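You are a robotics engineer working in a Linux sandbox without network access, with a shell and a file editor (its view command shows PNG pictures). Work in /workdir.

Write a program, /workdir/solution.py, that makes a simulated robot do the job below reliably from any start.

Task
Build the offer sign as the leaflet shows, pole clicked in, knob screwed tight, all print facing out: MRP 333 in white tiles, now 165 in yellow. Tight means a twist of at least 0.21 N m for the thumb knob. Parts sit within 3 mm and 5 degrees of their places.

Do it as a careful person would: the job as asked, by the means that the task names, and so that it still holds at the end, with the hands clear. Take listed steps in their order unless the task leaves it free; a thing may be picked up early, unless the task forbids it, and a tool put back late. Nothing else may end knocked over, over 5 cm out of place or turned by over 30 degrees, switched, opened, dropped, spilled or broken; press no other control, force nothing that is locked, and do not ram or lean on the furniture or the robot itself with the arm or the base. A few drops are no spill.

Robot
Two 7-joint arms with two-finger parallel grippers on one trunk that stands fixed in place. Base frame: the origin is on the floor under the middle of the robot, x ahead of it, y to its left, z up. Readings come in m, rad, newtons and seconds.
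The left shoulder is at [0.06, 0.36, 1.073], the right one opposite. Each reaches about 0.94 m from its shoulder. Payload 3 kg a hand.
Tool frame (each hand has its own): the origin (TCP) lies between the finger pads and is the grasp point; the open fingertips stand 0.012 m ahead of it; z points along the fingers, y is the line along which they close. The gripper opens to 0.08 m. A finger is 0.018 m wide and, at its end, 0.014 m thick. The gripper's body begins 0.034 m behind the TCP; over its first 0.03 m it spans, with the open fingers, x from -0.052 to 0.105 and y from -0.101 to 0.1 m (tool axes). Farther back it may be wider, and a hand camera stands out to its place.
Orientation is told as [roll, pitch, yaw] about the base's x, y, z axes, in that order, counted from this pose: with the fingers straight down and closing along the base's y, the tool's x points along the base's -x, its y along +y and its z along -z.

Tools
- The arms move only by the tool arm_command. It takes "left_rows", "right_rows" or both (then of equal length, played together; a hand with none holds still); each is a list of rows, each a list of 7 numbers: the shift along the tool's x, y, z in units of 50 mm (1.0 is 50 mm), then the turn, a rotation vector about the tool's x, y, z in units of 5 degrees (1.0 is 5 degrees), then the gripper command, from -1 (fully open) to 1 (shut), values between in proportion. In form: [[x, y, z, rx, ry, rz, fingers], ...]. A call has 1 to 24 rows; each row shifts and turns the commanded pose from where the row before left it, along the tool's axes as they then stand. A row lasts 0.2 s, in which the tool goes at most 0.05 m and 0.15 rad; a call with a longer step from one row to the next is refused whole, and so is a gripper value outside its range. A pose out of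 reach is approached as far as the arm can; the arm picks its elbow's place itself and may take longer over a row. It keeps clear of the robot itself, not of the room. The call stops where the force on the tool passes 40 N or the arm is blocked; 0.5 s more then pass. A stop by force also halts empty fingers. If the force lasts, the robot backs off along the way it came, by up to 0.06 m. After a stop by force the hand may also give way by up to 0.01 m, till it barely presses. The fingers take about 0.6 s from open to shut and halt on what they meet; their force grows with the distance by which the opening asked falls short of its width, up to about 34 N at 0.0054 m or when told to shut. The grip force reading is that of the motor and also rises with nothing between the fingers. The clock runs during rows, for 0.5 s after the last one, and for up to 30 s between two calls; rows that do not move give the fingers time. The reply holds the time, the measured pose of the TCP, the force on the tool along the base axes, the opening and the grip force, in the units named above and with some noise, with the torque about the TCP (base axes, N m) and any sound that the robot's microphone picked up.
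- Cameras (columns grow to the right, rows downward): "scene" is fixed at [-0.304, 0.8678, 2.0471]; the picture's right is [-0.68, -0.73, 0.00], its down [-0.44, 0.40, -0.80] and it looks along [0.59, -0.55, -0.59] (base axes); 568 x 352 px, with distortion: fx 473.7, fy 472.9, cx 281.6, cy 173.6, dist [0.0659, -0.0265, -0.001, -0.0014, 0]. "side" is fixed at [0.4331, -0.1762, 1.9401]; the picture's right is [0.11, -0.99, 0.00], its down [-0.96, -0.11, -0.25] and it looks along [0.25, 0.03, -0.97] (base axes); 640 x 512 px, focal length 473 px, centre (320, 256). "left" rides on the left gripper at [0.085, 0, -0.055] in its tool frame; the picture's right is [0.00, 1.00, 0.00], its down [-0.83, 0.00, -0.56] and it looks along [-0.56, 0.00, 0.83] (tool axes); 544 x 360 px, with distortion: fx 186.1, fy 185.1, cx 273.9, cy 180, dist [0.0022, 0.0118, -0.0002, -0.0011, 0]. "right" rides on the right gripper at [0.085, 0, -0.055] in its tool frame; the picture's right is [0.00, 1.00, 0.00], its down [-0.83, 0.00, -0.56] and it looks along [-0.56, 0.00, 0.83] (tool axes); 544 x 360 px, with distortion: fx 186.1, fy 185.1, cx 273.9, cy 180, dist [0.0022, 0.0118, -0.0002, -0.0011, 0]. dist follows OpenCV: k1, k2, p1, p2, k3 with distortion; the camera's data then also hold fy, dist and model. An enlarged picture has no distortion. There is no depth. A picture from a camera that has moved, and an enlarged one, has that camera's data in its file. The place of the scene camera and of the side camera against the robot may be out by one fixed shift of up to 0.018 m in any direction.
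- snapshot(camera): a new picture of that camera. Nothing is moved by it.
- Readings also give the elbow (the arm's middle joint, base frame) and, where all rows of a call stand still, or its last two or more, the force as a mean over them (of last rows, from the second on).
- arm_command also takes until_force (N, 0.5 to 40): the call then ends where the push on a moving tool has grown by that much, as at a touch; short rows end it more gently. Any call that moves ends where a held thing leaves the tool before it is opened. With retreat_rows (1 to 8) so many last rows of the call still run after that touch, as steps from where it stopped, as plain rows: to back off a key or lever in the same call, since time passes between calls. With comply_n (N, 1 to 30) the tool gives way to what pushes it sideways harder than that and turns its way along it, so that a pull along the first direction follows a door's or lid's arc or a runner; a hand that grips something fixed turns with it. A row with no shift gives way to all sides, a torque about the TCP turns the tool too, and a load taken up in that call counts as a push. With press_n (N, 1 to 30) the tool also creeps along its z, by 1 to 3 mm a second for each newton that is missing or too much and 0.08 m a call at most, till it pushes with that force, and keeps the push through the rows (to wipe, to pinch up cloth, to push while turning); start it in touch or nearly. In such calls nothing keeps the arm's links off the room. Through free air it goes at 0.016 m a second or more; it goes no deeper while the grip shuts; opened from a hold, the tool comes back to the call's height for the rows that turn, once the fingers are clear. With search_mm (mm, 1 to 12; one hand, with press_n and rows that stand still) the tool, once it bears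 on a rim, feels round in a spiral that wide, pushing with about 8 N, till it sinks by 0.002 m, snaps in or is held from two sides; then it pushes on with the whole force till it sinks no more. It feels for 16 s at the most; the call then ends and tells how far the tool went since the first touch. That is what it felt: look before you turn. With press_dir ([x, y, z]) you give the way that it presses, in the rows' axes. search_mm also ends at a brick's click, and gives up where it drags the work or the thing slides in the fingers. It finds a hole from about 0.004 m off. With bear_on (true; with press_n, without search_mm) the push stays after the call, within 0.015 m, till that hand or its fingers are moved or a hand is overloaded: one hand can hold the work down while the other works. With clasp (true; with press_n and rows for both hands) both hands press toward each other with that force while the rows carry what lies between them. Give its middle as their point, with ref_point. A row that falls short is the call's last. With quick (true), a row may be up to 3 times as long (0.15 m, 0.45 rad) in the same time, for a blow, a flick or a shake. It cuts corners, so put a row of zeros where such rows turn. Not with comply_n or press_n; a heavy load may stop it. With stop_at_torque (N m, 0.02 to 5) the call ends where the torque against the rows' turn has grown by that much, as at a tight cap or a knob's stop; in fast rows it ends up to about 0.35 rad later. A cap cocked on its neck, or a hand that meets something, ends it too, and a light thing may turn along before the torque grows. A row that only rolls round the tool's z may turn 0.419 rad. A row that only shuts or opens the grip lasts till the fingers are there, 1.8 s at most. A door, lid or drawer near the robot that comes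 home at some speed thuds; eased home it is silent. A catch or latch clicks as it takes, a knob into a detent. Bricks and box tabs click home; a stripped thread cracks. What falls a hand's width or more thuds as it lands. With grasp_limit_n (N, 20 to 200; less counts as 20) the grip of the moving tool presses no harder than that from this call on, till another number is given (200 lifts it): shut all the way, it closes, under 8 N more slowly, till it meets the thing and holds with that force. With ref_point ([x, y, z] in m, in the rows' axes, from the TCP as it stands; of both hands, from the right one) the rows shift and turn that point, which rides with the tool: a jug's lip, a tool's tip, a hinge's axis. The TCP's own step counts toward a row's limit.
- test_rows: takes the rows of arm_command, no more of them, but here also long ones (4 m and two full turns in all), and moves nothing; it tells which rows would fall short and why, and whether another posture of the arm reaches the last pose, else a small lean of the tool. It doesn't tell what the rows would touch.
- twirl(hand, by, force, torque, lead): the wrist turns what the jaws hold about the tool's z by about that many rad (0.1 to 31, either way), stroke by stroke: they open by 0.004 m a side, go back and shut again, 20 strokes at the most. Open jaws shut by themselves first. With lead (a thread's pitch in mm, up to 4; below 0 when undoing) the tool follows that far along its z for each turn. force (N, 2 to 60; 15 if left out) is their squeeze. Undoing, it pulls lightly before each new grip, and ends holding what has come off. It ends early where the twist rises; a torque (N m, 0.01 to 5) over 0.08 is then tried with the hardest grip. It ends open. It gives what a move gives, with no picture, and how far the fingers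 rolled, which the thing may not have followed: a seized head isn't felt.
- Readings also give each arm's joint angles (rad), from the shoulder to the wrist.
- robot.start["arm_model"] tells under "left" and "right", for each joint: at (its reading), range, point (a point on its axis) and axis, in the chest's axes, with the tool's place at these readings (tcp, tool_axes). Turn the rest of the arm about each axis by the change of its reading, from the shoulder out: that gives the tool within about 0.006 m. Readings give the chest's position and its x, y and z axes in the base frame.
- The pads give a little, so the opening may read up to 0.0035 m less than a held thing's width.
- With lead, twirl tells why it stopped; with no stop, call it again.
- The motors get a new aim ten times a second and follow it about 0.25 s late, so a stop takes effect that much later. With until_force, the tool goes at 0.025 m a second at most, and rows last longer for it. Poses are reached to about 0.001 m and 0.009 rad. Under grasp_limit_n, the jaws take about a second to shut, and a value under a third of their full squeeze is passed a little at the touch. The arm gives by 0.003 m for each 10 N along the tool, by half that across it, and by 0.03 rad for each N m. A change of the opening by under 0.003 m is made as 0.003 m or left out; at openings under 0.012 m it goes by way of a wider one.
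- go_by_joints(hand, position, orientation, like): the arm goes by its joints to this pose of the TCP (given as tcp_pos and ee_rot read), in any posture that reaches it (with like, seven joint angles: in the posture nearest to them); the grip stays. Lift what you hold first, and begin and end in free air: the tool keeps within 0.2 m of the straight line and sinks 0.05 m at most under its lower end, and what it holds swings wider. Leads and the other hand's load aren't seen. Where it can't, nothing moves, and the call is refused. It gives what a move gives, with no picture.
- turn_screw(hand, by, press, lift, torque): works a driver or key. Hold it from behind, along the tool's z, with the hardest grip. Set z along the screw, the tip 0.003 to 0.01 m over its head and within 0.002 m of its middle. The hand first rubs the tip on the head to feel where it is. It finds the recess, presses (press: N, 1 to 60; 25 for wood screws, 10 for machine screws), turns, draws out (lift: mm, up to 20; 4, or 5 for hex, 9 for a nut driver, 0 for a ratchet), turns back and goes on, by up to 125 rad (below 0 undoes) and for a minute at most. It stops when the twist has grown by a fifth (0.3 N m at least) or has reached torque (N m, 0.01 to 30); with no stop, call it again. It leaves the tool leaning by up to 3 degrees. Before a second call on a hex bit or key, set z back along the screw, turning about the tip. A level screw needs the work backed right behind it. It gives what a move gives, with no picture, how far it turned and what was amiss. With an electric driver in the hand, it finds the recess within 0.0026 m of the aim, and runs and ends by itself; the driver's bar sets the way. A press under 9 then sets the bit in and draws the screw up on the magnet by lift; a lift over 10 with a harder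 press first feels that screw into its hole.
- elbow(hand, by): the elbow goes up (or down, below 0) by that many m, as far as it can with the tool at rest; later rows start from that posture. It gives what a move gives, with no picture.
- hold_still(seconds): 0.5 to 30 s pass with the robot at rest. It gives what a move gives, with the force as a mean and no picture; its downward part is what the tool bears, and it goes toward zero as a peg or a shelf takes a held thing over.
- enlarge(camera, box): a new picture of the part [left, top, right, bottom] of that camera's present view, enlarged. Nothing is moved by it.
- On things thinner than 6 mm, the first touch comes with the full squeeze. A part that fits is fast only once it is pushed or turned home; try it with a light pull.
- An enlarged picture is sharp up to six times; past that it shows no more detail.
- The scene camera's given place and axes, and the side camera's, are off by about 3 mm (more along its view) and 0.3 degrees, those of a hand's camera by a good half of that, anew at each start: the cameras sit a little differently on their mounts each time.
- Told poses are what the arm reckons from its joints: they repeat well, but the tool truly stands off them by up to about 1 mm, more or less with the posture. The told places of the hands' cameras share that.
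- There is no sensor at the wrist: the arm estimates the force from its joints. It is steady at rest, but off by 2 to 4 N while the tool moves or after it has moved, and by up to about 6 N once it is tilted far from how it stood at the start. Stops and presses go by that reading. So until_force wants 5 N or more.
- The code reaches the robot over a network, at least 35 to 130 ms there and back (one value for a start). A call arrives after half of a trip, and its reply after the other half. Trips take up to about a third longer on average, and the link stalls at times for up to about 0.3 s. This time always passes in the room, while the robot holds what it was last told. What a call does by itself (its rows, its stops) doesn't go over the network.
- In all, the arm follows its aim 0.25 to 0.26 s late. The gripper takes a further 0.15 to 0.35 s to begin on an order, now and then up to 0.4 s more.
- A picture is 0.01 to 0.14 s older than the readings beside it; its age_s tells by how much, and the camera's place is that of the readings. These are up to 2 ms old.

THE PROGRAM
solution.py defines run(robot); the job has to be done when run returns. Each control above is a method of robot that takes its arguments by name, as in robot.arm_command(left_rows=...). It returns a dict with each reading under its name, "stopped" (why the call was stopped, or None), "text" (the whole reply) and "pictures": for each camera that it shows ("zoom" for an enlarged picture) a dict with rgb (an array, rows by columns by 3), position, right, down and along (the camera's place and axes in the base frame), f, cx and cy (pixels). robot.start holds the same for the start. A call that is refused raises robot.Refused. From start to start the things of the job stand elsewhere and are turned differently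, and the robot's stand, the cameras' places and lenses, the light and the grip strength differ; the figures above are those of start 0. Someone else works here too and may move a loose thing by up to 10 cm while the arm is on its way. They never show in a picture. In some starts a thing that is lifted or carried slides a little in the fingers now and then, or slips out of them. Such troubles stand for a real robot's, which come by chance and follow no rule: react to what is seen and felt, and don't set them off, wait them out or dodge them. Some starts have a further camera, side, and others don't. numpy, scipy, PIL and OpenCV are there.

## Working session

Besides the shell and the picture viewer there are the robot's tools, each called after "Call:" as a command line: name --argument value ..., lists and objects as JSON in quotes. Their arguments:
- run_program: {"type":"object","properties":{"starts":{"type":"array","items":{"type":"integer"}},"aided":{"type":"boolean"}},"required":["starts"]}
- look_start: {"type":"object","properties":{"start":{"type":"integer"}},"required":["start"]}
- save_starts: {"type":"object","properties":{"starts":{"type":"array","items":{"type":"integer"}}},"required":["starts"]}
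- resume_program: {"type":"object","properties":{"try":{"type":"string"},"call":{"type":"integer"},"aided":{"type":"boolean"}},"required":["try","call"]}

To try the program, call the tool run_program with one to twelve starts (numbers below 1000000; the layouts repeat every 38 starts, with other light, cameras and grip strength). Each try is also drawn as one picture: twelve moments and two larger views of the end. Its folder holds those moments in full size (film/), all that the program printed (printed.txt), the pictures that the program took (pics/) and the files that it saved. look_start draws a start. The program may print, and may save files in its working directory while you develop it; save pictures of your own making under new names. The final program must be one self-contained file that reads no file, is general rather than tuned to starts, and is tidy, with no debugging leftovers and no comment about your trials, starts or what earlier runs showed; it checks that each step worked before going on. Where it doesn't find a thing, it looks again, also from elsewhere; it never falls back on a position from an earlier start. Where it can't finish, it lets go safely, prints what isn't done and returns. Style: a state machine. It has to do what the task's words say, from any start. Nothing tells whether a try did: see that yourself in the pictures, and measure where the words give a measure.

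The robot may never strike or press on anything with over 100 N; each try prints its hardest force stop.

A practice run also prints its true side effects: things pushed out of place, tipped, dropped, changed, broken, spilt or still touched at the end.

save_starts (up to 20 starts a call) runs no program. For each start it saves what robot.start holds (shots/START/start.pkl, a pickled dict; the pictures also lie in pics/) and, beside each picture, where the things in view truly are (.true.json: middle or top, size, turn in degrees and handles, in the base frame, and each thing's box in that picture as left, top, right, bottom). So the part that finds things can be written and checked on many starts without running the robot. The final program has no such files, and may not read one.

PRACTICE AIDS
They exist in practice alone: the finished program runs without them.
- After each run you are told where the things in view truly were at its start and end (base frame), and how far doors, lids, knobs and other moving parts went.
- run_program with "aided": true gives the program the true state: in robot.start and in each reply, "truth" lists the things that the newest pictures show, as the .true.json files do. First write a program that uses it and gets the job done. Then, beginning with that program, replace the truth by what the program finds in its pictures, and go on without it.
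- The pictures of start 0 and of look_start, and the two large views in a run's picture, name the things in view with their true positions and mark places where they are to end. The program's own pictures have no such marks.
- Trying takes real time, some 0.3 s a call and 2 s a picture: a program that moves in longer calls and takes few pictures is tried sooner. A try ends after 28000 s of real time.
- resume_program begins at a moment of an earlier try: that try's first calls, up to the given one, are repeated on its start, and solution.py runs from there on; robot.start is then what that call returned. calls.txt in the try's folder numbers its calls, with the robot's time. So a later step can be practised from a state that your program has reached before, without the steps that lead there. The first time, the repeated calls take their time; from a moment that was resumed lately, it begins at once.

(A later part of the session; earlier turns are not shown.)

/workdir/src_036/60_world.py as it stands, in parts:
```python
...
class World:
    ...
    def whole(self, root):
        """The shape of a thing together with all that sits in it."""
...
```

Call:
run_program --starts '[114,117,118,121,123,129,130,132,136,139]' --aided true

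```text
start 114: the program ran to its end; ended at 1864 s after 952 calls; force stops 6, the hardest at 58 N; side effects: none; picture: runs/036_start114/film.png
truly, at the start (base frame, m): sign foot middle [0.785, -0.107, 0.9], turned -101.0 degrees; sign frame middle [0.814, -0.353, 0.944], turned -90.0 degrees; name plate middle [0.695, -0.305, 0.906], turned -90.0 degrees; offer disc middle [0.715, -0.415, 0.929], turned -90.0 degrees; white number three tile middle [0.702, 0.299, 0.905], turned -90.0 degrees; white number three tile middle [0.702, 0.185, 0.905], turned -90.0 degrees; white number three tile middle [0.702, 0.071, 0.905], turned -90.0 degrees; yellow number one tile middle [0.758, 0.185, 0.914], turned -90.0 degrees; yellow number six tile middle [0.758, 0.071, 0.914], turned -90.0 degrees; yellow number five tile middle [0.758, 0.299, 0.914], turned -90.0 degrees; sign pole middle [0.85, -0.493, 0.974], turned -90.0 degrees; thumb knob middle [0.657, -0.396, 0.888], turned -45.0 degrees; white number eight tile middle [0.702, 0.242, 0.905], turned -90.0 degrees; white number two tile middle [0.702, 0.128, 0.905], turned -90.0 degrees; yellow number seven tile middle [0.758, 0.242, 0.914], turned -90.0 degrees; number tile holder middle [0.73, 0.185, 0.887], turned -90.0 degrees
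truly, at the end (base frame, m): sign foot middle [0.733, -0.133, 0.9], turned -98.0 degrees; sign frame middle [0.743, -0.134, 1.003], turned -97.0 degrees; name plate middle [0.76, -0.092, 1.071], turned -97.0 degrees; offer disc middle [0.746, -0.201, 1.094], turned -97.0 degrees; white number three tile middle [0.71, -0.079, 0.89], turned -179.0 degrees; white number three tile middle [0.721, -0.213, 1.028], turned -97.0 degrees; white number three tile middle [0.725, -0.175, 1.028], turned -97.0 degrees; yellow number one tile middle [0.709, -0.111, 0.977], turned -97.0 degrees; yellow number six tile middle [0.703, -0.159, 0.977], turned -97.0 degrees; yellow number five tile middle [0.697, -0.207, 0.977], turned -97.0 degrees; sign pole middle [0.774, -0.138, 0.979], turned -7.0 degrees; thumb knob middle [0.774, -0.138, 1.073], turned 8.0 degrees
truly, parts that move: spray bottle trigger turns from 0 (shut) to 20 (open) degrees: -0 at the start, -0 to -0 on the way, -0 at the end
Setback: the right arm was stopped: the held thing left the tool.
Setback: the left arm was stopped: the held thing left the tool.
Setback: the left arm was stopped: stopped in row 4 (left hand): the force on the tool passed its limit at 58 N (the readings are from after the stop); the commanded pose is now the measured one.
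Setback: the white tile is the other way round.
Setback: no hand can bring the white tile to its place.
Setback: no hand can bring the white tile to its place.
Setback: no hand can bring the white tile to its place.
Setback: no hand can bring the white tile to its place.
Setback: no hand can bring the white tile to its place.
Setback: the right arm was stopped: stopped in row 2 (right hand): the force on the tool passed its limit at 47 N (the readings are from after the stop); the commanded pose is now the measured one.
Setback: the right arm was stopped: stopped in row 2 (right hand): the force on the tool passed its limit at 42 N (the readings are from after the stop); the commanded pose is now the measured one.
Setback: the right arm was stopped: stopped in row 2 (right hand): the force on the tool passed its limit at 44 N (the readings are from after the stop); the commanded pose is now the measured one.
Setback: the right arm was stopped: stopped in row 2 (right hand): the force on the tool passed its limit at 50 N (the readings are from after the stop); the commanded pose is now the measured one.
Setback: the right arm was stopped: stopped in row 2 (right hand): the force on the tool passed its limit at 40 N (the readings are from after the stop); the commanded pose is now the measured one.
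Setback: the frame is not where it was.
Setback: the right arm was stopped: the held thing left the tool.
Setback: the right arm was stopped: the held thing left the tool.
The sign is built.

start 117: the program ran to its end; ended at 1694 s after 859 calls; force stops 0; side effects: none; picture: runs/036_start117/film.png
truly, at the start (base frame, m): sign foot middle [0.776, -0.02, 0.9], turned -86.0 degrees; sign frame middle [0.814, -0.253, 0.944], turned -90.0 degrees; name plate middle [0.695, -0.205, 0.906], turned -90.0 degrees; offer disc middle [0.715, -0.315, 0.929], turned -90.0 degrees; white number three tile middle [0.702, 0.399, 0.905], turned -90.0 degrees; white number three tile middle [0.702, 0.285, 0.905], turned -90.0 degrees; white number three tile middle [0.702, 0.171, 0.905], turned -90.0 degrees; yellow number one tile middle [0.758, 0.285, 0.914], turned -90.0 degrees; yellow number six tile middle [0.758, 0.171, 0.914], turned -90.0 degrees; yellow number five tile middle [0.758, 0.399, 0.914], turned -90.0 degrees; sign pole middle [0.85, -0.393, 0.974], turned -90.0 degrees; thumb knob middle [0.696, -0.474, 0.888], turned -43.0 degrees; sign parts holder middle [0.77, -0.275, 0.895], turned -90.0 degrees; white number eight tile middle [0.702, 0.342, 0.905], turned -90.0 degrees; white number two tile middle [0.702, 0.228, 0.905], turned -90.0 degrees; yellow number seven tile middle [0.758, 0.342, 0.914], turned -90.0 degrees
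truly, at the end (base frame, m): sign foot middle [0.691, 0.028, 0.9], turned -85.0 degrees; sign frame middle [0.702, 0.029, 1.003], turned -85.0 degrees; name plate middle [0.709, 0.073, 1.071], turned -86.0 degrees; offer disc middle [0.718, -0.035, 1.094], turned -85.0 degrees; white number three tile middle [0.689, 0.023, 1.028], turned -85.0 degrees; white number three tile middle [0.692, -0.015, 1.028], turned -85.0 degrees; white number three tile middle [0.695, -0.052, 1.028], turned -85.0 degrees; yellow number one tile middle [0.663, 0.045, 0.977], turned -85.0 degrees; yellow number six tile middle [0.667, -0.003, 0.977], turned -85.0 degrees; yellow number five tile middle [0.671, -0.051, 0.977], turned -85.0 degrees; sign pole middle [0.733, 0.032, 0.979], turned -85.0 degrees; thumb knob middle [0.733, 0.032, 1.073], turned -30.0 degrees; white number eight tile middle [0.702, 0.341, 0.905], turned -90.0 degrees
truly, parts that move: spray bottle trigger turns from 0 (shut) to 20 (open) degrees: -0 at the start, -0 to -0 on the way, -0 at the end
Setback: the foot is not where it was.
Setback: the right arm was stopped: the held thing left the tool.
Setback: the right arm was stopped: the held thing left the tool.
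Setback: the left arm was stopped: the held thing left the tool.
Setback: the left arm was stopped: the held thing left the tool.
The sign is built.

start 118: the program ran to its end; ended at 805 s after 352 calls; force stops 0; side effects: sg frame on the floor; picture: runs/036_start118/film.png
truly, at the start (base frame, m): sign foot middle [0.746, 0.039, 0.9], turned -94.0 degrees; sign frame middle [0.767, -0.218, 0.944], turned -90.0 degrees; name plate middle [0.648, -0.171, 0.906], turned -90.0 degrees; offer disc middle [0.669, -0.281, 0.929], turned -90.0 degrees; white number three tile middle [0.652, 0.449, 0.905], turned -90.0 degrees; white number three tile middle [0.652, 0.335, 0.905], turned -90.0 degrees; white number three tile middle [0.652, 0.221, 0.905], turned -90.0 degrees; yellow number one tile middle [0.708, 0.335, 0.914], turned -90.0 degrees; yellow number six tile middle [0.708, 0.221, 0.914], turned -90.0 degrees; yellow number five tile middle [0.708, 0.449, 0.914], turned -90.0 degrees; sign pole middle [0.804, -0.358, 0.974], turned -90.0 degrees; thumb knob middle [0.911, -0.295, 0.888], turned -79.0 degrees; white number two tile middle [0.652, 0.278, 0.905], turned -90.0 degrees; white number eight tile middle [0.652, 0.392, 0.905], turned -90.0 degrees; yellow number eight tile middle [0.708, 0.278, 0.914], turned -90.0 degrees; number tile holder middle [0.68, 0.335, 0.887], turned -90.0 degrees
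truly, at the end (base frame, m): sign foot middle [0.701, 0.06, 0.9], turned -93.0 degrees; sign frame middle [0.26, 0.256, 0.024], turned -52.0 degrees; name plate middle [0.648, -0.171, 0.906], turned -90.0 degrees; offer disc middle [0.669, -0.281, 0.929], turned -90.0 degrees; white number three tile middle [0.652, 0.449, 0.905], turned -90.0 degrees; white number three tile middle [0.652, 0.335, 0.905], turned -90.0 degrees; white number three tile middle [0.652, 0.221, 0.905], turned -90.0 degrees; yellow number one tile middle [0.708, 0.335, 0.914], turned -90.0 degrees; yellow number six tile middle [0.708, 0.221, 0.914], turned -90.0 degrees; yellow number five tile middle [0.708, 0.449, 0.914], turned -90.0 degrees; sign pole middle [0.743, 0.058, 0.979], turned -93.0 degrees; thumb knob middle [0.911, -0.295, 0.888], turned -79.0 degrees; white number eight tile middle [0.652, 0.392, 0.905], turned -90.0 degrees; yellow number seven tile middle [0.708, 0.392, 0.914], turned -90.0 degrees; white number two tile middle [0.652, 0.278, 0.905], turned -90.0 degrees; number tile holder middle [0.68, 0.335, 0.887], turned -90.0 degrees
truly, parts that move: spray bottle trigger turns from 0 (shut) to 20 (open) degrees: -0 at the start, -0 to -0 on the way, -0 at the end
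Setback: the foot is not where it was.
Setback: the right arm was stopped: the held thing left the tool.
The frame is nowhere to be seen.
Not done: frame on the pole; knob screwed tight; yellow 1 in the now row; yellow 6 in the now row; yellow 5 in the now row; white 3 in the MRP row; white 3 in the MRP row; white 3 in the MRP row; name plate in the frame; disc in the frame.

start 121: the program ran to its end; ended at 1971 s after 733 calls; force stops 0; side effects: none; picture: runs/036_start121/film.png
truly, at the start (base frame, m): sign foot middle [0.683, 0.031, 0.9], turned -83.0 degrees; sign frame middle [0.714, -0.203, 0.944], turned -90.0 degrees; name plate middle [0.595, -0.155, 0.906], turned -90.0 degrees; offer disc middle [0.615, -0.265, 0.929], turned -90.0 degrees; white number three tile middle [0.602, 0.449, 0.905], turned -90.0 degrees; white number three tile middle [0.602, 0.335, 0.905], turned -90.0 degrees; white number three tile middle [0.602, 0.221, 0.905], turned -90.0 degrees; yellow number one tile middle [0.658, 0.335, 0.914], turned -90.0 degrees; yellow number six tile middle [0.658, 0.221, 0.914], turned -90.0 degrees; yellow number five tile middle [0.658, 0.449, 0.914], turned -90.0 degrees; sign pole middle [0.75, -0.343, 0.974], turned -90.0 degrees; thumb knob middle [0.555, -0.335, 0.888], turned 99.0 degrees; white number two tile middle [0.602, 0.278, 0.905], turned -90.0 degrees; yellow number eight tile middle [0.658, 0.278, 0.914], turned -90.0 degrees; white number eight tile middle [0.602, 0.392, 0.905], turned -90.0 degrees; yellow number seven tile middle [0.658, 0.392, 0.914], turned -90.0 degrees
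truly, at the end (base frame, m): sign foot middle [0.683, 0.031, 0.9], turned -83.0 degrees; sign frame middle [0.695, 0.032, 1.002], turned -83.0 degrees; name plate middle [0.595, -0.155, 0.906], turned -90.0 degrees; offer disc middle [0.615, -0.265, 0.929], turned -90.0 degrees; white number three tile middle [0.602, 0.449, 0.905], turned -90.0 degrees; white number three tile middle [0.602, 0.335, 0.905], turned -90.0 degrees; white number three tile middle [0.602, 0.221, 0.905], turned -90.0 degrees; yellow number one tile middle [0.658, 0.335, 0.914], turned -90.0 degrees; yellow number six tile middle [0.658, 0.221, 0.914], turned -90.0 degrees; yellow number five tile middle [0.658, 0.449, 0.914], turned -90.0 degrees; sign pole middle [0.725, 0.036, 0.979], turned -83.0 degrees; thumb knob middle [0.99, -0.022, 0.89], turned -25.0 degrees; white number eight tile middle [0.602, 0.392, 0.905], turned -90.0 degrees; yellow number seven tile middle [0.658, 0.392, 0.914], turned -90.0 degrees; white number two tile middle [0.602, 0.278, 0.905], turned -90.0 degrees; number tile holder middle [0.63, 0.335, 0.887], turned -90.0 degrees
truly, parts that move: spray bottle trigger turns from 0 (shut) to 20 (open) degrees: -0 at the start, -0 to -0 on the way, -0 at the end
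Setback: the right arm was stopped: the held thing left the tool.
Setback: the knob is not where it was.
Setback: the knob is not where it was.
Setback: the knob is not where it was.
Setback: the knob is not where it was.
The knob is nowhere to be seen.
Not done: knob screwed tight; yellow 1 in the now row; yellow 6 in the now row; yellow 5 in the now row; white 3 in the MRP row; white 3 in the MRP row; white 3 in the MRP row; name plate in the frame; disc in the frame.

start 123: the program ran to its end; ended at 761 s after 375 calls; force stops 0; side effects: sg yellow4 is still touched; picture: runs/036_start123/film.png
truly, at the start (base frame, m): sign foot middle [0.772, -0.116, 0.9], turned -83.0 degrees; sign frame middle [0.768, -0.366, 0.944], turned -92.0 degrees; name plate middle [0.65, -0.314, 0.906], turned -92.0 degrees; offer disc middle [0.667, -0.425, 0.929], turned -92.0 degrees; white number three tile middle [0.652, 0.299, 0.905], turned -90.0 degrees; white number three tile middle [0.652, 0.185, 0.905], turned -90.0 degrees; white number three tile middle [0.652, 0.071, 0.905], turned -90.0 degrees; yellow number one tile middle [0.708, 0.185, 0.914], turned -90.0 degrees; yellow number six tile middle [0.708, 0.071, 0.914], turned -90.0 degrees; yellow number five tile middle [0.708, 0.299, 0.914], turned -90.0 degrees; sign pole middle [0.8, -0.507, 0.974], turned -92.0 degrees; thumb knob middle [0.692, -0.507, 0.896], turned -36.0 degrees; white number two tile middle [0.652, 0.128, 0.905], turned -90.0 degrees; yellow number eight tile middle [0.708, 0.128, 0.914], turned -90.0 degrees; white number eight tile middle [0.652, 0.242, 0.905], turned -90.0 degrees; number tile holder middle [0.68, 0.185, 0.887], turned -90.0 degrees
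truly, at the end (base frame, m): sign foot middle [0.732, -0.116, 0.9], turned -83.0 degrees; sign frame middle [0.743, -0.115, 1.003], turned -82.0 degrees; name plate middle [0.65, -0.314, 0.906], turned -92.0 degrees; offer disc middle [0.667, -0.425, 0.929], turned -92.0 degrees; white number three tile middle [0.652, 0.299, 0.905], turned -90.0 degrees; white number three tile middle [0.652, 0.185, 0.905], turned -90.0 degrees; white number three tile middle [0.652, 0.071, 0.905], turned -90.0 degrees; yellow number one tile middle [0.704, -0.101, 0.977], turned -83.0 degrees; yellow number six tile middle [0.393, -0.502, 1.22], turned -90.0 degrees; yellow number five tile middle [0.708, 0.299, 0.914], turned -90.0 degrees; sign pole middle [0.774, -0.111, 0.979], turned 8.0 degrees; thumb knob middle [0.774, -0.111, 1.073], turned -50.0 degrees
truly, parts that move: spray bottle trigger turns from 0 (shut) to 20 (open) degrees: -0 at the start, -0 to -0 on the way, -0 at the end
Setback: the right arm was stopped: the held thing left the tool.
Setback: the right arm was stopped: the held thing left the tool.
Setback: go_by_joints was refused: it found no way there; nothing moved.
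Setback: go_by_joints was refused: it found no way there; nothing moved.
Setback: go_by_joints was refused: it found no way there; nothing moved.
Setback: go_by_joints was refused: it found no way there; nothing moved.
Setback: go_by_joints was refused: it found no way there; nothing moved.
Setback: go_by_joints was refused: it found no way there; nothing moved.
Setback: go_by_joints was refused: it found no way there; nothing moved.
Setback: go_by_joints was refused: it found no way there; nothing moved.
Setback: go_by_joints was refused: it found no way there; nothing moved.
Setback: go_by_joints was refused: it found no way there; nothing moved.
Setback: go_by_joints was refused: it found no way there; nothing moved.
Setback: go_by_joints was refused: it found no way there; nothing moved.
Setback: the yellow tile could not be set down.
Not done: yellow 6 in the now row; yellow 5 in the now row; white 3 in the MRP row; white 3 in the MRP row; white 3 in the MRP row; name plate in the frame; disc in the frame.

start 129: the program ran to its end; ended at 2019 s after 782 calls; force stops 0; side effects: none; picture: runs/036_start129/film.png
truly, at the start (base frame, m): sign foot middle [0.666, 0.04, 0.9], turned -76.0 degrees; sign frame middle [0.714, -0.203, 0.944], turned -90.0 degrees; name plate middle [0.595, -0.155, 0.906], turned -90.0 degrees; offer disc middle [0.615, -0.265, 0.929], turned -90.0 degrees; white number three tile middle [0.602, 0.449, 0.905], turned -90.0 degrees; white number three tile middle [0.602, 0.335, 0.905], turned -90.0 degrees; white number three tile middle [0.602, 0.221, 0.905], turned -90.0 degrees; yellow number one tile middle [0.658, 0.335, 0.914], turned -90.0 degrees; yellow number six tile middle [0.658, 0.221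, 0.914], turned -90.0 degrees; yellow number five tile middle [0.658, 0.449, 0.914], turned -90.0 degrees; sign pole middle [0.75, -0.343, 0.974], turned -90.0 degrees; thumb knob middle [0.828, -0.251, 0.888], turned -159.0 degrees; white number eight tile middle [0.602, 0.392, 0.905], turned -90.0 degrees; white number two tile middle [0.602, 0.278, 0.905], turned -90.0 degrees; yellow number seven tile middle [0.658, 0.392, 0.914], turned -90.0 degrees; yellow number eight tile middle [0.658, 0.278, 0.914], turned -90.0 degrees
truly, at the end (base frame, m): sign foot middle [0.666, 0.04, 0.9], turned -76.0 degrees; sign frame middle [0.714, -0.203, 0.944], turned -90.0 degrees; name plate middle [0.595, -0.155, 0.906], turned -90.0 degrees; offer disc middle [0.615, -0.265, 0.929], turned -90.0 degrees; white number three tile middle [0.602, 0.449, 0.905], turned -90.0 degrees; white number three tile middle [0.602, 0.335, 0.905], turned -90.0 degrees; white number three tile middle [0.602, 0.221, 0.905], turned -90.0 degrees; yellow number one tile middle [0.658, 0.335, 0.914], turned -90.0 degrees; yellow number six tile middle [0.658, 0.221, 0.914], turned -90.0 degrees; yellow number five tile middle [0.658, 0.449, 0.914], turned -90.0 degrees; sign pole middle [0.677, -0.321, 0.975], turned -95.0 degrees; thumb knob middle [0.828, -0.251, 0.888], turned -159.0 degrees; white number eight tile middle [0.602, 0.392, 0.905], turned -90.0 degrees; yellow number seven tile middle [0.658, 0.392, 0.914], turned -90.0 degrees; white number two tile middle [0.602, 0.278, 0.905], turned -90.0 degrees; number tile holder middle [0.63, 0.335, 0.887], turned -90.0 degrees
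truly, parts that move: spray bottle trigger turns from 0 (shut) to 20 (open) degrees: -0 at the start, -0 to -0 on the way, -0 at the end
Setback: the right arm was stopped: the held thing left the tool.
The pole is nowhere to be seen.
Not done: pole clicked into the foot; frame on the pole; knob screwed tight; yellow 1 in the now row; yellow 6 in the now row; yellow 5 in the now row; white 3 in the MRP row; white 3 in the MRP row; white 3 in the MRP row; name plate in the frame; disc in the frame.

start 130: the program ran to its end; ended at 2195 s after 839 calls; force stops 0; side effects: sg pole on the floor; picture: runs/036_start130/film.png
truly, at the start (base frame, m): sign foot middle [0.766, -0.119, 0.9], turned -87.0 degrees; sign frame middle [0.814, -0.353, 0.944], turned -90.0 degrees; name plate middle [0.695, -0.305, 0.906], turned -90.0 degrees; offer disc middle [0.715, -0.415, 0.929], turned -90.0 degrees; white number three tile middle [0.702, 0.299, 0.905], turned -90.0 degrees; white number three tile middle [0.702, 0.185, 0.905], turned -90.0 degrees; white number three tile middle [0.702, 0.071, 0.905], turned -90.0 degrees; yellow number one tile middle [0.758, 0.185, 0.914], turned -90.0 degrees; yellow number six tile middle [0.758, 0.071, 0.914], turned -90.0 degrees; yellow number five tile middle [0.758, 0.299, 0.914], turned -90.0 degrees; sign pole middle [0.85, -0.493, 0.974], turned -90.0 degrees; thumb knob middle [0.925, -0.459, 0.888], turned -80.0 degrees; white number eight tile middle [0.702, 0.242, 0.905], turned -90.0 degrees; white number two tile middle [0.702, 0.128, 0.905], turned -90.0 degrees; yellow number seven tile middle [0.758, 0.242, 0.914], turned -90.0 degrees; number tile holder middle [0.73, 0.185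, 0.887], turned -90.0 degrees
truly, at the end (base frame, m): sign foot middle [0.736, -0.12, 0.9], turned -88.0 degrees; sign frame middle [0.814, -0.353, 0.944], turned -90.0 degrees; name plate middle [0.695, -0.305, 0.906], turned -90.0 degrees; offer disc middle [0.715, -0.415, 0.929], turned -90.0 degrees; white number three tile middle [0.702, 0.299, 0.905], turned -90.0 degrees; white number three tile middle [0.702, 0.185, 0.905], turned -90.0 degrees; white number three tile middle [0.702, 0.071, 0.905], turned -90.0 degrees; yellow number one tile middle [0.758, 0.185, 0.914], turned -90.0 degrees; yellow number six tile middle [0.758, 0.071, 0.914], turned -90.0 degrees; yellow number five tile middle [0.758, 0.299, 0.914], turned -90.0 degrees; sign pole middle [0.249, -0.122, 0.008], turned -144.0 degrees; thumb knob middle [0.925, -0.459, 0.888], turned -80.0 degrees
truly, parts that move: spray bottle trigger turns from 0 (shut) to 20 (open) degrees: -0 at the start, -0 to -0 on the way, -0 at the end
Setback: the right arm was stopped: stopped in row 11 (right hand): the held thing left the tool; the commanded pose is now the measured one.
Setback: the fingers met something over the pole.
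Setback: the fingers met something over the pole.
Setback: the pole did not go in.
The pole is nowhere to be seen.
Not done: pole clicked into the foot; frame on the pole; knob screwed tight; yellow 1 in the now row; yellow 6 in the now row; yellow 5 in the now row; white 3 in the MRP row; white 3 in the MRP row; white 3 in the MRP row; name plate in the frame; disc in the frame.

start 132: the program ran to its end; ended at 9650 s after 3414 calls; force stops 0; side effects: none; picture: runs/036_start132/film.png
truly, at the start (base frame, m): sign foot middle [0.669, 0.091, 0.9], turned -97.0 degrees; sign frame middle [0.837, 0.072, 0.936], turned 103.0 degrees; name plate middle [0.585, -0.139, 0.906], turned -89.0 degrees; offer disc middle [0.607, -0.249, 0.929], turned -89.0 degrees; white number three tile middle [0.602, 0.499, 0.905], turned -90.0 degrees; white number three tile middle [0.602, 0.385, 0.905], turned -90.0 degrees; white number three tile middle [0.602, 0.271, 0.905], turned -90.0 degrees; yellow number one tile middle [0.658, 0.385, 0.914], turned -90.0 degrees; yellow number six tile middle [0.658, 0.271, 0.914], turned -90.0 degrees; yellow number five tile middle [0.658, 0.499, 0.914], turned -90.0 degrees; sign pole middle [0.744, -0.324, 0.974], turned -89.0 degrees; thumb knob middle [0.712, -0.265, 0.896], turned -2.0 degrees; sign parts holder middle [0.661, -0.207, 0.895], turned -89.0 degrees; sponge middle [0.835, -0.11, 0.892]; price card middle [0.916, -0.305, 1.215], turned -90.0 degrees; white number two tile middle [0.602, 0.328, 0.905], turned -90.0 degrees
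truly, at the end (base frame, m): sign foot middle [0.669, 0.091, 0.9], turned -97.0 degrees; sign frame middle [0.68, 0.09, 1.003], turned -97.0 degrees; name plate middle [0.696, 0.133, 1.071], turned -97.0 degrees; offer disc middle [0.683, 0.023, 1.094], turned -97.0 degrees; white number three tile middle [0.666, 0.086, 1.028], turned -97.0 degrees; white number three tile middle [0.662, 0.049, 1.028], turned -97.0 degrees; white number three tile middle [0.638, 0.091, 0.89], turned 171.0 degrees; yellow number one tile middle [0.646, 0.113, 0.977], turned -97.0 degrees; yellow number six tile middle [0.64, 0.065, 0.977], turned -97.0 degrees; yellow number five tile middle [0.634, 0.018, 0.977], turned -97.0 degrees; sign pole middle [0.711, 0.086, 0.979], turned -7.0 degrees; thumb knob middle [0.711, 0.086, 1.073], turned -76.0 degrees; white number eight tile middle [0.602, 0.442, 0.905], turned -90.0 degrees; yellow number seven tile middle [0.658, 0.442, 0.914], turned -90.0 degrees; white number two tile middle [0.602, 0.328, 0.905], turned -90.0 degrees; number tile holder middle [0.63, 0.385, 0.887], turned -90.0 degrees
Setback: the right arm was stopped: the held thing left the tool.
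Setback: the left arm was stopped: the held thing left the tool.
Setback: no hand can bring the white tile to its place.
Setback: no hand can bring the white tile to its place.
Setback: no hand can bring the white tile to its place.
Setback: no hand can bring the white tile to its place.
Setback: no hand can bring the white tile to its place.
Setback: no hand can bring the white tile to its place.
Setback: the white tile is the other way round.
Setback: the white tile is not where it was.
Setback: no hand can bring the white tile to its place.
Setback: no hand can bring the white tile to its place.
Setback: no hand can bring the white tile to its place.
The white tile is nowhere to be seen.
Setback: the left arm was stopped: the held thing left the tool.
Setback: the right arm was stopped: the held thing left the tool.
Setback: the disc did not go in.
The sign is built.

start 136: the program ran to its end; ended at 2159 s after 828 calls; force stops 0; side effects: sg pole on the floor; picture: runs/036_start136/film.png
truly, at the start (base frame, m): sign foot middle [0.709, 0.022, 0.9], turned -91.0 degrees; sign frame middle [0.714, -0.203, 0.944], turned -90.0 degrees; name plate middle [0.595, -0.155, 0.906], turned -90.0 degrees; offer disc middle [0.615, -0.265, 0.929], turned -90.0 degrees; white number three tile middle [0.602, 0.449, 0.905], turned -90.0 degrees; white number three tile middle [0.602, 0.335, 0.905], turned -90.0 degrees; white number three tile middle [0.602, 0.221, 0.905], turned -90.0 degrees; yellow number one tile middle [0.658, 0.335, 0.914], turned -90.0 degrees; yellow number six tile middle [0.658, 0.221, 0.914], turned -90.0 degrees; yellow number five tile middle [0.658, 0.449, 0.914], turned -90.0 degrees; sign pole middle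 [0.75, -0.343, 0.974], turned -90.0 degrees; thumb knob middle [0.607, -0.415, 0.888], turned -152.0 degrees; white number two tile middle [0.602, 0.278, 0.905], turned -90.0 degrees; yellow number eight tile middle [0.658, 0.278, 0.914], turned -90.0 degrees; white number eight tile middle [0.602, 0.392, 0.905], turned -90.0 degrees; number tile holder middle [0.63, 0.335, 0.887], turned -90.0 degrees
truly, at the end (base frame, m): sign foot middle [0.69, 0.024, 0.9], turned -90.0 degrees; sign frame middle [0.714, -0.203, 0.944], turned -90.0 degrees; name plate middle [0.595, -0.155, 0.906], turned -90.0 degrees; offer disc middle [0.615, -0.265, 0.929], turned -90.0 degrees; white number three tile middle [0.602, 0.449, 0.905], turned -90.0 degrees; white number three tile middle [0.602, 0.335, 0.905], turned -90.0 degrees; white number three tile middle [0.602, 0.221, 0.905], turned -90.0 degrees; yellow number one tile middle [0.658, 0.335, 0.914], turned -90.0 degrees; yellow number six tile middle [0.658, 0.221, 0.914], turned -90.0 degrees; yellow number five tile middle [0.658, 0.449, 0.914], turned -90.0 degrees; sign pole middle [0.448, -0.026, 0.008], turned -155.0 degrees; thumb knob middle [0.607, -0.415, 0.888], turned -152.0 degrees; white number eight tile middle [0.602, 0.392, 0.905], turned -90.0 degrees; yellow number seven tile middle [0.658, 0.392, 0.914], turned -90.0 degrees; white number two tile middle [0.602, 0.278, 0.905], turned -90.0 degrees; number tile holder middle [0.63, 0.335, 0.887], turned -90.0 degrees
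truly, parts that move: spray bottle trigger turns from 0 (shut) to 20 (open) degrees: -0 at the start, -0 to -0 on the way, -0 at the end
Setback: the right arm was stopped: the held thing left the tool.
The pole is nowhere to be seen.
Not done: pole clicked into the foot; frame on the pole; knob screwed tight; yellow 1 in the now row; yellow 6 in the now row; yellow 5 in the now row; white 3 in the MRP row; white 3 in the MRP row; white 3 in the MRP row; name plate in the frame; disc in the frame.

start 139: the program ran to its end; ended at 739 s after 373 calls; force stops 0; side effects: sg yellow2 is still touched; picture: runs/036_start139/film.png
truly, at the start (base frame, m): sign foot middle [0.716, 0.002, 0.9], turned -89.0 degrees; sign frame middle [0.766, -0.237, 0.944], turned -94.0 degrees; name plate middle [0.651, -0.181, 0.906], turned -94.0 degrees; offer disc middle [0.663, -0.292, 0.929], turned -94.0 degrees; white number three tile middle [0.652, 0.399, 0.905], turned -90.0 degrees; white number three tile middle [0.652, 0.285, 0.905], turned -90.0 degrees; white number three tile middle [0.652, 0.171, 0.905], turned -90.0 degrees; yellow number one tile middle [0.708, 0.285, 0.914], turned -90.0 degrees; yellow number six tile middle [0.708, 0.171, 0.914], turned -90.0 degrees; yellow number five tile middle [0.708, 0.399, 0.914], turned -90.0 degrees; sign pole middle [0.793, -0.379, 0.974], turned -94.0 degrees; thumb knob middle [0.771, -0.442, 0.888], turned 40.0 degrees; sign parts holder middle [0.721, -0.256, 0.895], turned -94.0 degrees; sponge middle [0.885, -0.21, 0.892]; white number eight tile middle [0.652, 0.342, 0.905], turned -90.0 degrees; white number two tile middle [0.652, 0.228, 0.905], turned -90.0 degrees
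truly, at the end (base frame, m): sign foot middle [0.68, 0.003, 0.9], turned -88.0 degrees; sign frame middle [0.69, 0.003, 1.003], turned -88.0 degrees; name plate middle [0.651, -0.181, 0.906], turned -94.0 degrees; offer disc middle [0.663, -0.292, 0.929], turned -94.0 degrees; white number three tile middle [0.652, 0.399, 0.905], turned -90.0 degrees; white number three tile middle [0.651, 0.285, 0.906], turned -90.0 degrees; white number three tile middle [0.652, 0.171, 0.905], turned -90.0 degrees; yellow number one tile middle [0.43, 0.482, 1.054], turned 98.0 degrees; yellow number six tile middle [0.708, 0.171, 0.914], turned -90.0 degrees; yellow number five tile middle [0.708, 0.399, 0.914], turned -90.0 degrees; sign pole middle [0.721, 0.004, 0.979], turned -178.0 degrees; thumb knob middle [0.721, 0.004, 1.073], turned 33.0 degrees; white number eight tile middle [0.652, 0.342, 0.905], turned -90.0 degrees; yellow number seven tile middle [0.708, 0.342, 0.914], turned -90.0 degrees; number tile holder middle [0.68, 0.285, 0.887], turned -90.0 degrees; white number two tile middle [0.652, 0.228, 0.906], turned -90.0 degrees
Setback: the right arm was stopped: the held thing left the tool.
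Setback: the knob is not where it was.
Setback: the left arm was stopped: the held thing left the tool.
Setback: the left arm fell short.
Setback: go_by_joints was refused: it found no way there; nothing moved.
Setback: go_by_joints was refused: it found no way there; nothing moved.
Setback: go_by_joints was refused: it found no way there; nothing moved.
Setback: go_by_joints was refused: it found no way there; nothing moved.
Setback: go_by_joints was refused: it found no way there; nothing moved.
Setback: go_by_joints was refused: it found no way there; nothing moved.
Setback: go_by_joints was refused: it found no way there; nothing moved.
Setback: go_by_joints was refused: it found no way there; nothing moved.
Setback: go_by_joints was refused: it found no way there; nothing moved.
Setback: go_by_joints was refused: it found no way there; nothing moved.
Setback: go_by_joints was refused: it found no way there; nothing moved.
Setback: the yellow tile could not be set down.
Not done: yellow 1 in the now row; yellow 6 in the now row; yellow 5 in the now row; white 3 in the MRP row; white 3 in the MRP row; white 3 in the MRP row; name plate in the frame; disc in the frame.
```

```bash
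cd /workdir
for s in 118 130 136 129 121; do echo "== $s"; grep -E "route rows|FORCED|left the tool|approach|lay_down|SETBACK|look_round True" runs/036_start$s/log.txt | tail -n 14 | cut -c1-230 | head -14; done
```

```text
== 118
#59 131s/361s approach left foot  lean 10 cost 1.15 -> station
   SETBACK the foot is not where it was 
#71 152s/389s approach left foot  lean 30 cost 1.55 -> station
       left arm_command #79 ['stopped in row 21 (left hand): the held thing left the tool;'] [-2.6, 0.5, 4.2] 0.0
#87 176s/421s approach left foot  lean 20 cost 1.26 -> station
#104 196s/446s approach left foot  lean 0 cost 1.02 -> station
#121 220s/475s approach right pole  lean 20 cost 1.34 -> foot
#155 269s/533s approach right frame  lean 17 cost 1.55 -> pole
      route rows 16 [[800.0, -216.0, 1009.0], [730.0, -216.0, 1165.0], [673.0, 58.0, 1165.0], [743.0, 58.0, 1125.0]]
   FORCED DROP at [ 684.     6.8 1165. ] gap 0.0
   SETBACK the right arm was stopped: the held thing left the tool 
== 130
#47 102s/304s approach right foot  lean 10 cost 1.15 -> station
#68 128s/335s approach right pole  lean 20 cost 1.24 -> foot
       right arm_command #83 ['heard: thud', 'stopped in row 11 (right hand): the held thing left the tool'] [0.0, -0.3, -2.1] 0.0
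   SETBACK the right arm was stopped: stopped in row 11 (right hand): the held thing left the tool; the commanded pose is now the measured one 
      look_round True 0.64  err [-0.1  0.5 -1.3] h101 tilt93
#100 182s/401s approach right pole  lean 34 cost 4.12 -> foot MAKESHIFT at [ 0.   6.7 85. ] y[ 1. -0.  0.] z[-0.  -0.9 -0.5] w16 put lean 59
   SETBACK the fingers met something over the pole 
      look_round True 0.65  err [-0.1  0.5 -1.6] h101 tilt93
#132 246s/483s approach right pole  lean 34 cost 4.72 -> foot MAKESHIFT at [ 0.   6.7 85. ] y[ 1. -0.  0.] z[-0.  -0.9 -0.5] w16 put lean 59
   SETBACK the fingers met something over the pole 
      look_round True 0.66  err [ 0.1  0.6 -1.3] h101 tilt93
#165 312s/570s approach left pole  lean 2 cost 5.06 -> station MAKESHIFT at [  0.    5.6 125. ] y[-1.  0. -0.] z[ 0. -1. -0.] w16 put lean 0
   SETBACK the pole did not go in height 3.2
#189 350s/610s lay_down 
== 136
#43 86s/309s approach left foot  lean 0 cost 1.07 -> station
#60 114s/343s approach right pole  lean 20 cost 1.25 -> foot
      route rows 17 [[751.0, -344.0, 1077.0], [681.0, -344.0, 1137.0], [663.0, 24.0, 1137.0], [733.0, 24.0, 1097.0]]
   FORCED DROP at [ 671.  -141.9 1136.7] gap 0.0
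   SETBACK the right arm was stopped: the held thing left the tool 
== 129
#50 95s/308s approach right pole  lean 10 cost 1.14 -> foot
      route rows 17 [[751.0, -343.0, 1077.0], [681.0, -343.0, 1136.0], [636.0, 50.0, 1136.0], [706.0, 50.0, 1096.0]]
   FORCED DROP at [ 670.1 -244.6 1136.5] gap 0.0
   SETBACK the right arm was stopped: the held thing left the tool 
== 121
#43 85s/307s approach right pole  lean 10 cost 1.24 -> foot
#74 125s/358s approach right frame  lean 17 cost 1.26 -> pole
#104 169s/406s approach right knob  lean 20 cost 1.22 -> frame
      route rows 16 [[555.0, -335.0, 910.0], [555.0, -335.0, 980.0], [696.0, -45.0, 1104.0], [726.0, 35.0, 1104.0]]
   FORCED DROP at [ 646.4 -146.5 1060.8] gap 0.0
   SETBACK the right arm was stopped: the held thing left the tool 
   SETBACK the knob is not where it was 
   SETBACK the knob is not where it was 
      look_round True 0.68  err [0.3 0.1 0. ] h20 tilt0
#215 424s/737s approach right knob  lean 20 cost 1.26 -> frame
   SETBACK the knob is not where it was 
   SETBACK the knob is not where it was 
```

```bash
cd /workdir && sed -n '/^#68 /,/^#2[0-9][0-9] /p' runs/036_start130/log.txt | grep -v -E "FAILED|tum[0-9]+ (far|close)" | cut -c1-200 | head -60; sed -n '74,84p' runs/036_start130/calls.txt
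```

```text
#68 128s/334s plan_pull 
#68 128s/335s approach right pole  lean 20 cost 1.24 -> foot
      o020 fit pole 0.66 moved [ 0.6 -0.2 -0.4] 0.9deg  err [ 1.3  0.9 -0.2] h-1 tilt0 
      o021 fit pole 0.62 moved [-0.4  0.1 -0.3] 0.2deg  err [ 0.9  1.1 -0.5] h-1 tilt0 
#73 135s/340s grasp 
      gap 16.1
DROPS [1, 2, 5, 7]
#81 144s/347s carry 
       right arm_command #83 ['heard: thud', 'stopped in row 11 (right hand): the held thing left the tool'] [0.0, -0.3, -2.1] 0.0
      go failed right [ 776.9 -118.  1095.4] miss [-70.2  -0.6  39.7] 0.1deg spare 85 twist -63 swing [  0.8 -20.    0. ] q [0.34, 0.23, 0.04, 1.71, -0.16, 0.88, 0.42]
   SETBACK the right arm was stopped: stopped in row 11 (right hand): the held thing left the tool; the commanded pose is now the measured one 
#83 149s/355s recover 
#85 151s/357s search pole
      look_round True 0.64  err [-0.1  0.5 -1.3] h101 tilt93
#100 182s/401s approach right pole  lean 34 cost 4.12 -> foot MAKESHIFT at [ 0.   6.7 85. ] y[ 1. -0.  0.] z[-0.  -0.9 -0.5] w16 put lean 59
      o026 fit pole 0.86 moved [-0.9  1.2 -0.6] 0.8deg  err [-1.   1.7 -2. ] h101 tilt93 
      o027 fit pole 0.88 moved [-0.1 -0.4  0.1] 0.1deg  err [-1.   1.3 -1.9] h101 tilt93 
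#106 196s/411s grasp 
       right arm_command #110 ['stopped in row 8 (right hand): touch; the commanded pose now'] [2.7, 1.0, -0.9] 0.026
   SETBACK the fingers met something over the pole 
#111 202s/416s recover 
#115 206s/420s search pole
      look_round True 0.65  err [-0.1  0.5 -1.6] h101 tilt93
#132 246s/483s approach right pole  lean 34 cost 4.72 -> foot MAKESHIFT at [ 0.   6.7 85. ] y[ 1. -0.  0.] z[-0.  -0.9 -0.5] w16 put lean 59
      o032 fit pole 0.87 moved [-0.9  1.  -0.6] 0.9deg  err [-1.   1.5 -2.2] h101 tilt93 
      o033 fit pole 0.85 moved [0.1 0.2 0.1] 0.1deg  err [-0.9  1.7 -2.1] h101 tilt93 
#137 260s/493s grasp 
       right arm_command #143 ['stopped in row 7 (right hand): touch; the commanded pose now'] [2.9, 1.7, -1.9] 0.026
   SETBACK the fingers met something over the pole 
#144 267s/499s recover 
#148 272s/502s search pole
      look_round True 0.66  err [ 0.1  0.6 -1.3] h101 tilt93
#165 312s/570s approach left pole  lean 2 cost 5.06 -> station MAKESHIFT at [  0.    5.6 125. ] y[-1.  0. -0.] z[ 0. -1. -0.] w16 put lean 0
      o038 fit pole 0.67 moved [ 0.3 -0.1  0. ] 0.4deg  err [ 0.3  0.4 -1.3] h101 tilt93 
      o039 fit pole 0.70 moved [ 0.3 -0.8  0.1] 0.3deg  err [ 0.6 -0.4 -1.3] h101 tilt93 
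#171 330s/583s grasp 
      gap 16.1
#179 338s/592s carry 
#182 343s/599s align 
      o040 held pole 1 0.75/0.77/0.37 moved [ 0.4 -0.1  0.8] 0.6deg  err [ 0.6 -0.8 -1.2] h84 tilt90
#185 345s/602s insert 
       left arm_command #186 ['stopped in row 4 (left hand): touch; the commanded pose now '] [0.0, -1.9, 2.6] 0.0161
   SETBACK the pole did not go in height 3.2
#186 347s/604s recover 
      replan True None cost 5.06
#189 350s/610s carry 
#189 350s/610s lay_down 
       left arm_command #193 ['stopped in row 7 (left hand): touch; the commanded pose now '] [-1.4, -0.9, 3.3] 0.0161
       left arm_command #195 ['heard: thud'] [0.1, -1.0, -1.7] 0.025
#195 364s/627s search pole
      look_round False 0.25 
      o043 find pole 0.33 [670.8 -24.1 896.0] h89.4 t90.0  err [420.9   7.4 888. ] h143 tilt90 4s
      o045 find pole 0.30 [667.6 -31.1 896.0] h91.3 t90.0  err [420.6   0.4 888. ] h145 tilt90 7s
      look_for pole False 0.29  err [425.9 -36.2 886. ] h147 tilt90
      o047 find pole 0.40 [544.7 -41.3 884.0] h-90.0 t90.0  err [295.7 171.2 876. ] h-36 tilt90 3s
      o049 find pole 0.52 [486.4 0.4 884.0] h-90.0 t90.0  err [237.4 212.9 876. ] h-36 tilt90 7s
      look_for pole False 0.27  err [263.8 261.3 888.7] h-43 tilt90
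      look_round False 0.30 
      look_round False 0.30 
      look_round False 0.23 
74 136.2 s arm_command
75 137.0 s arm_command
76 137.7 s arm_command
77 138.5 s arm_command
78 139.2 s arm_command
79 140.6 s arm_command
80 141.8 s arm_command
81 143.7 s arm_command
82 145.6 s arm_command
83 148.7 s arm_command
84 149.7 s hold_still
```

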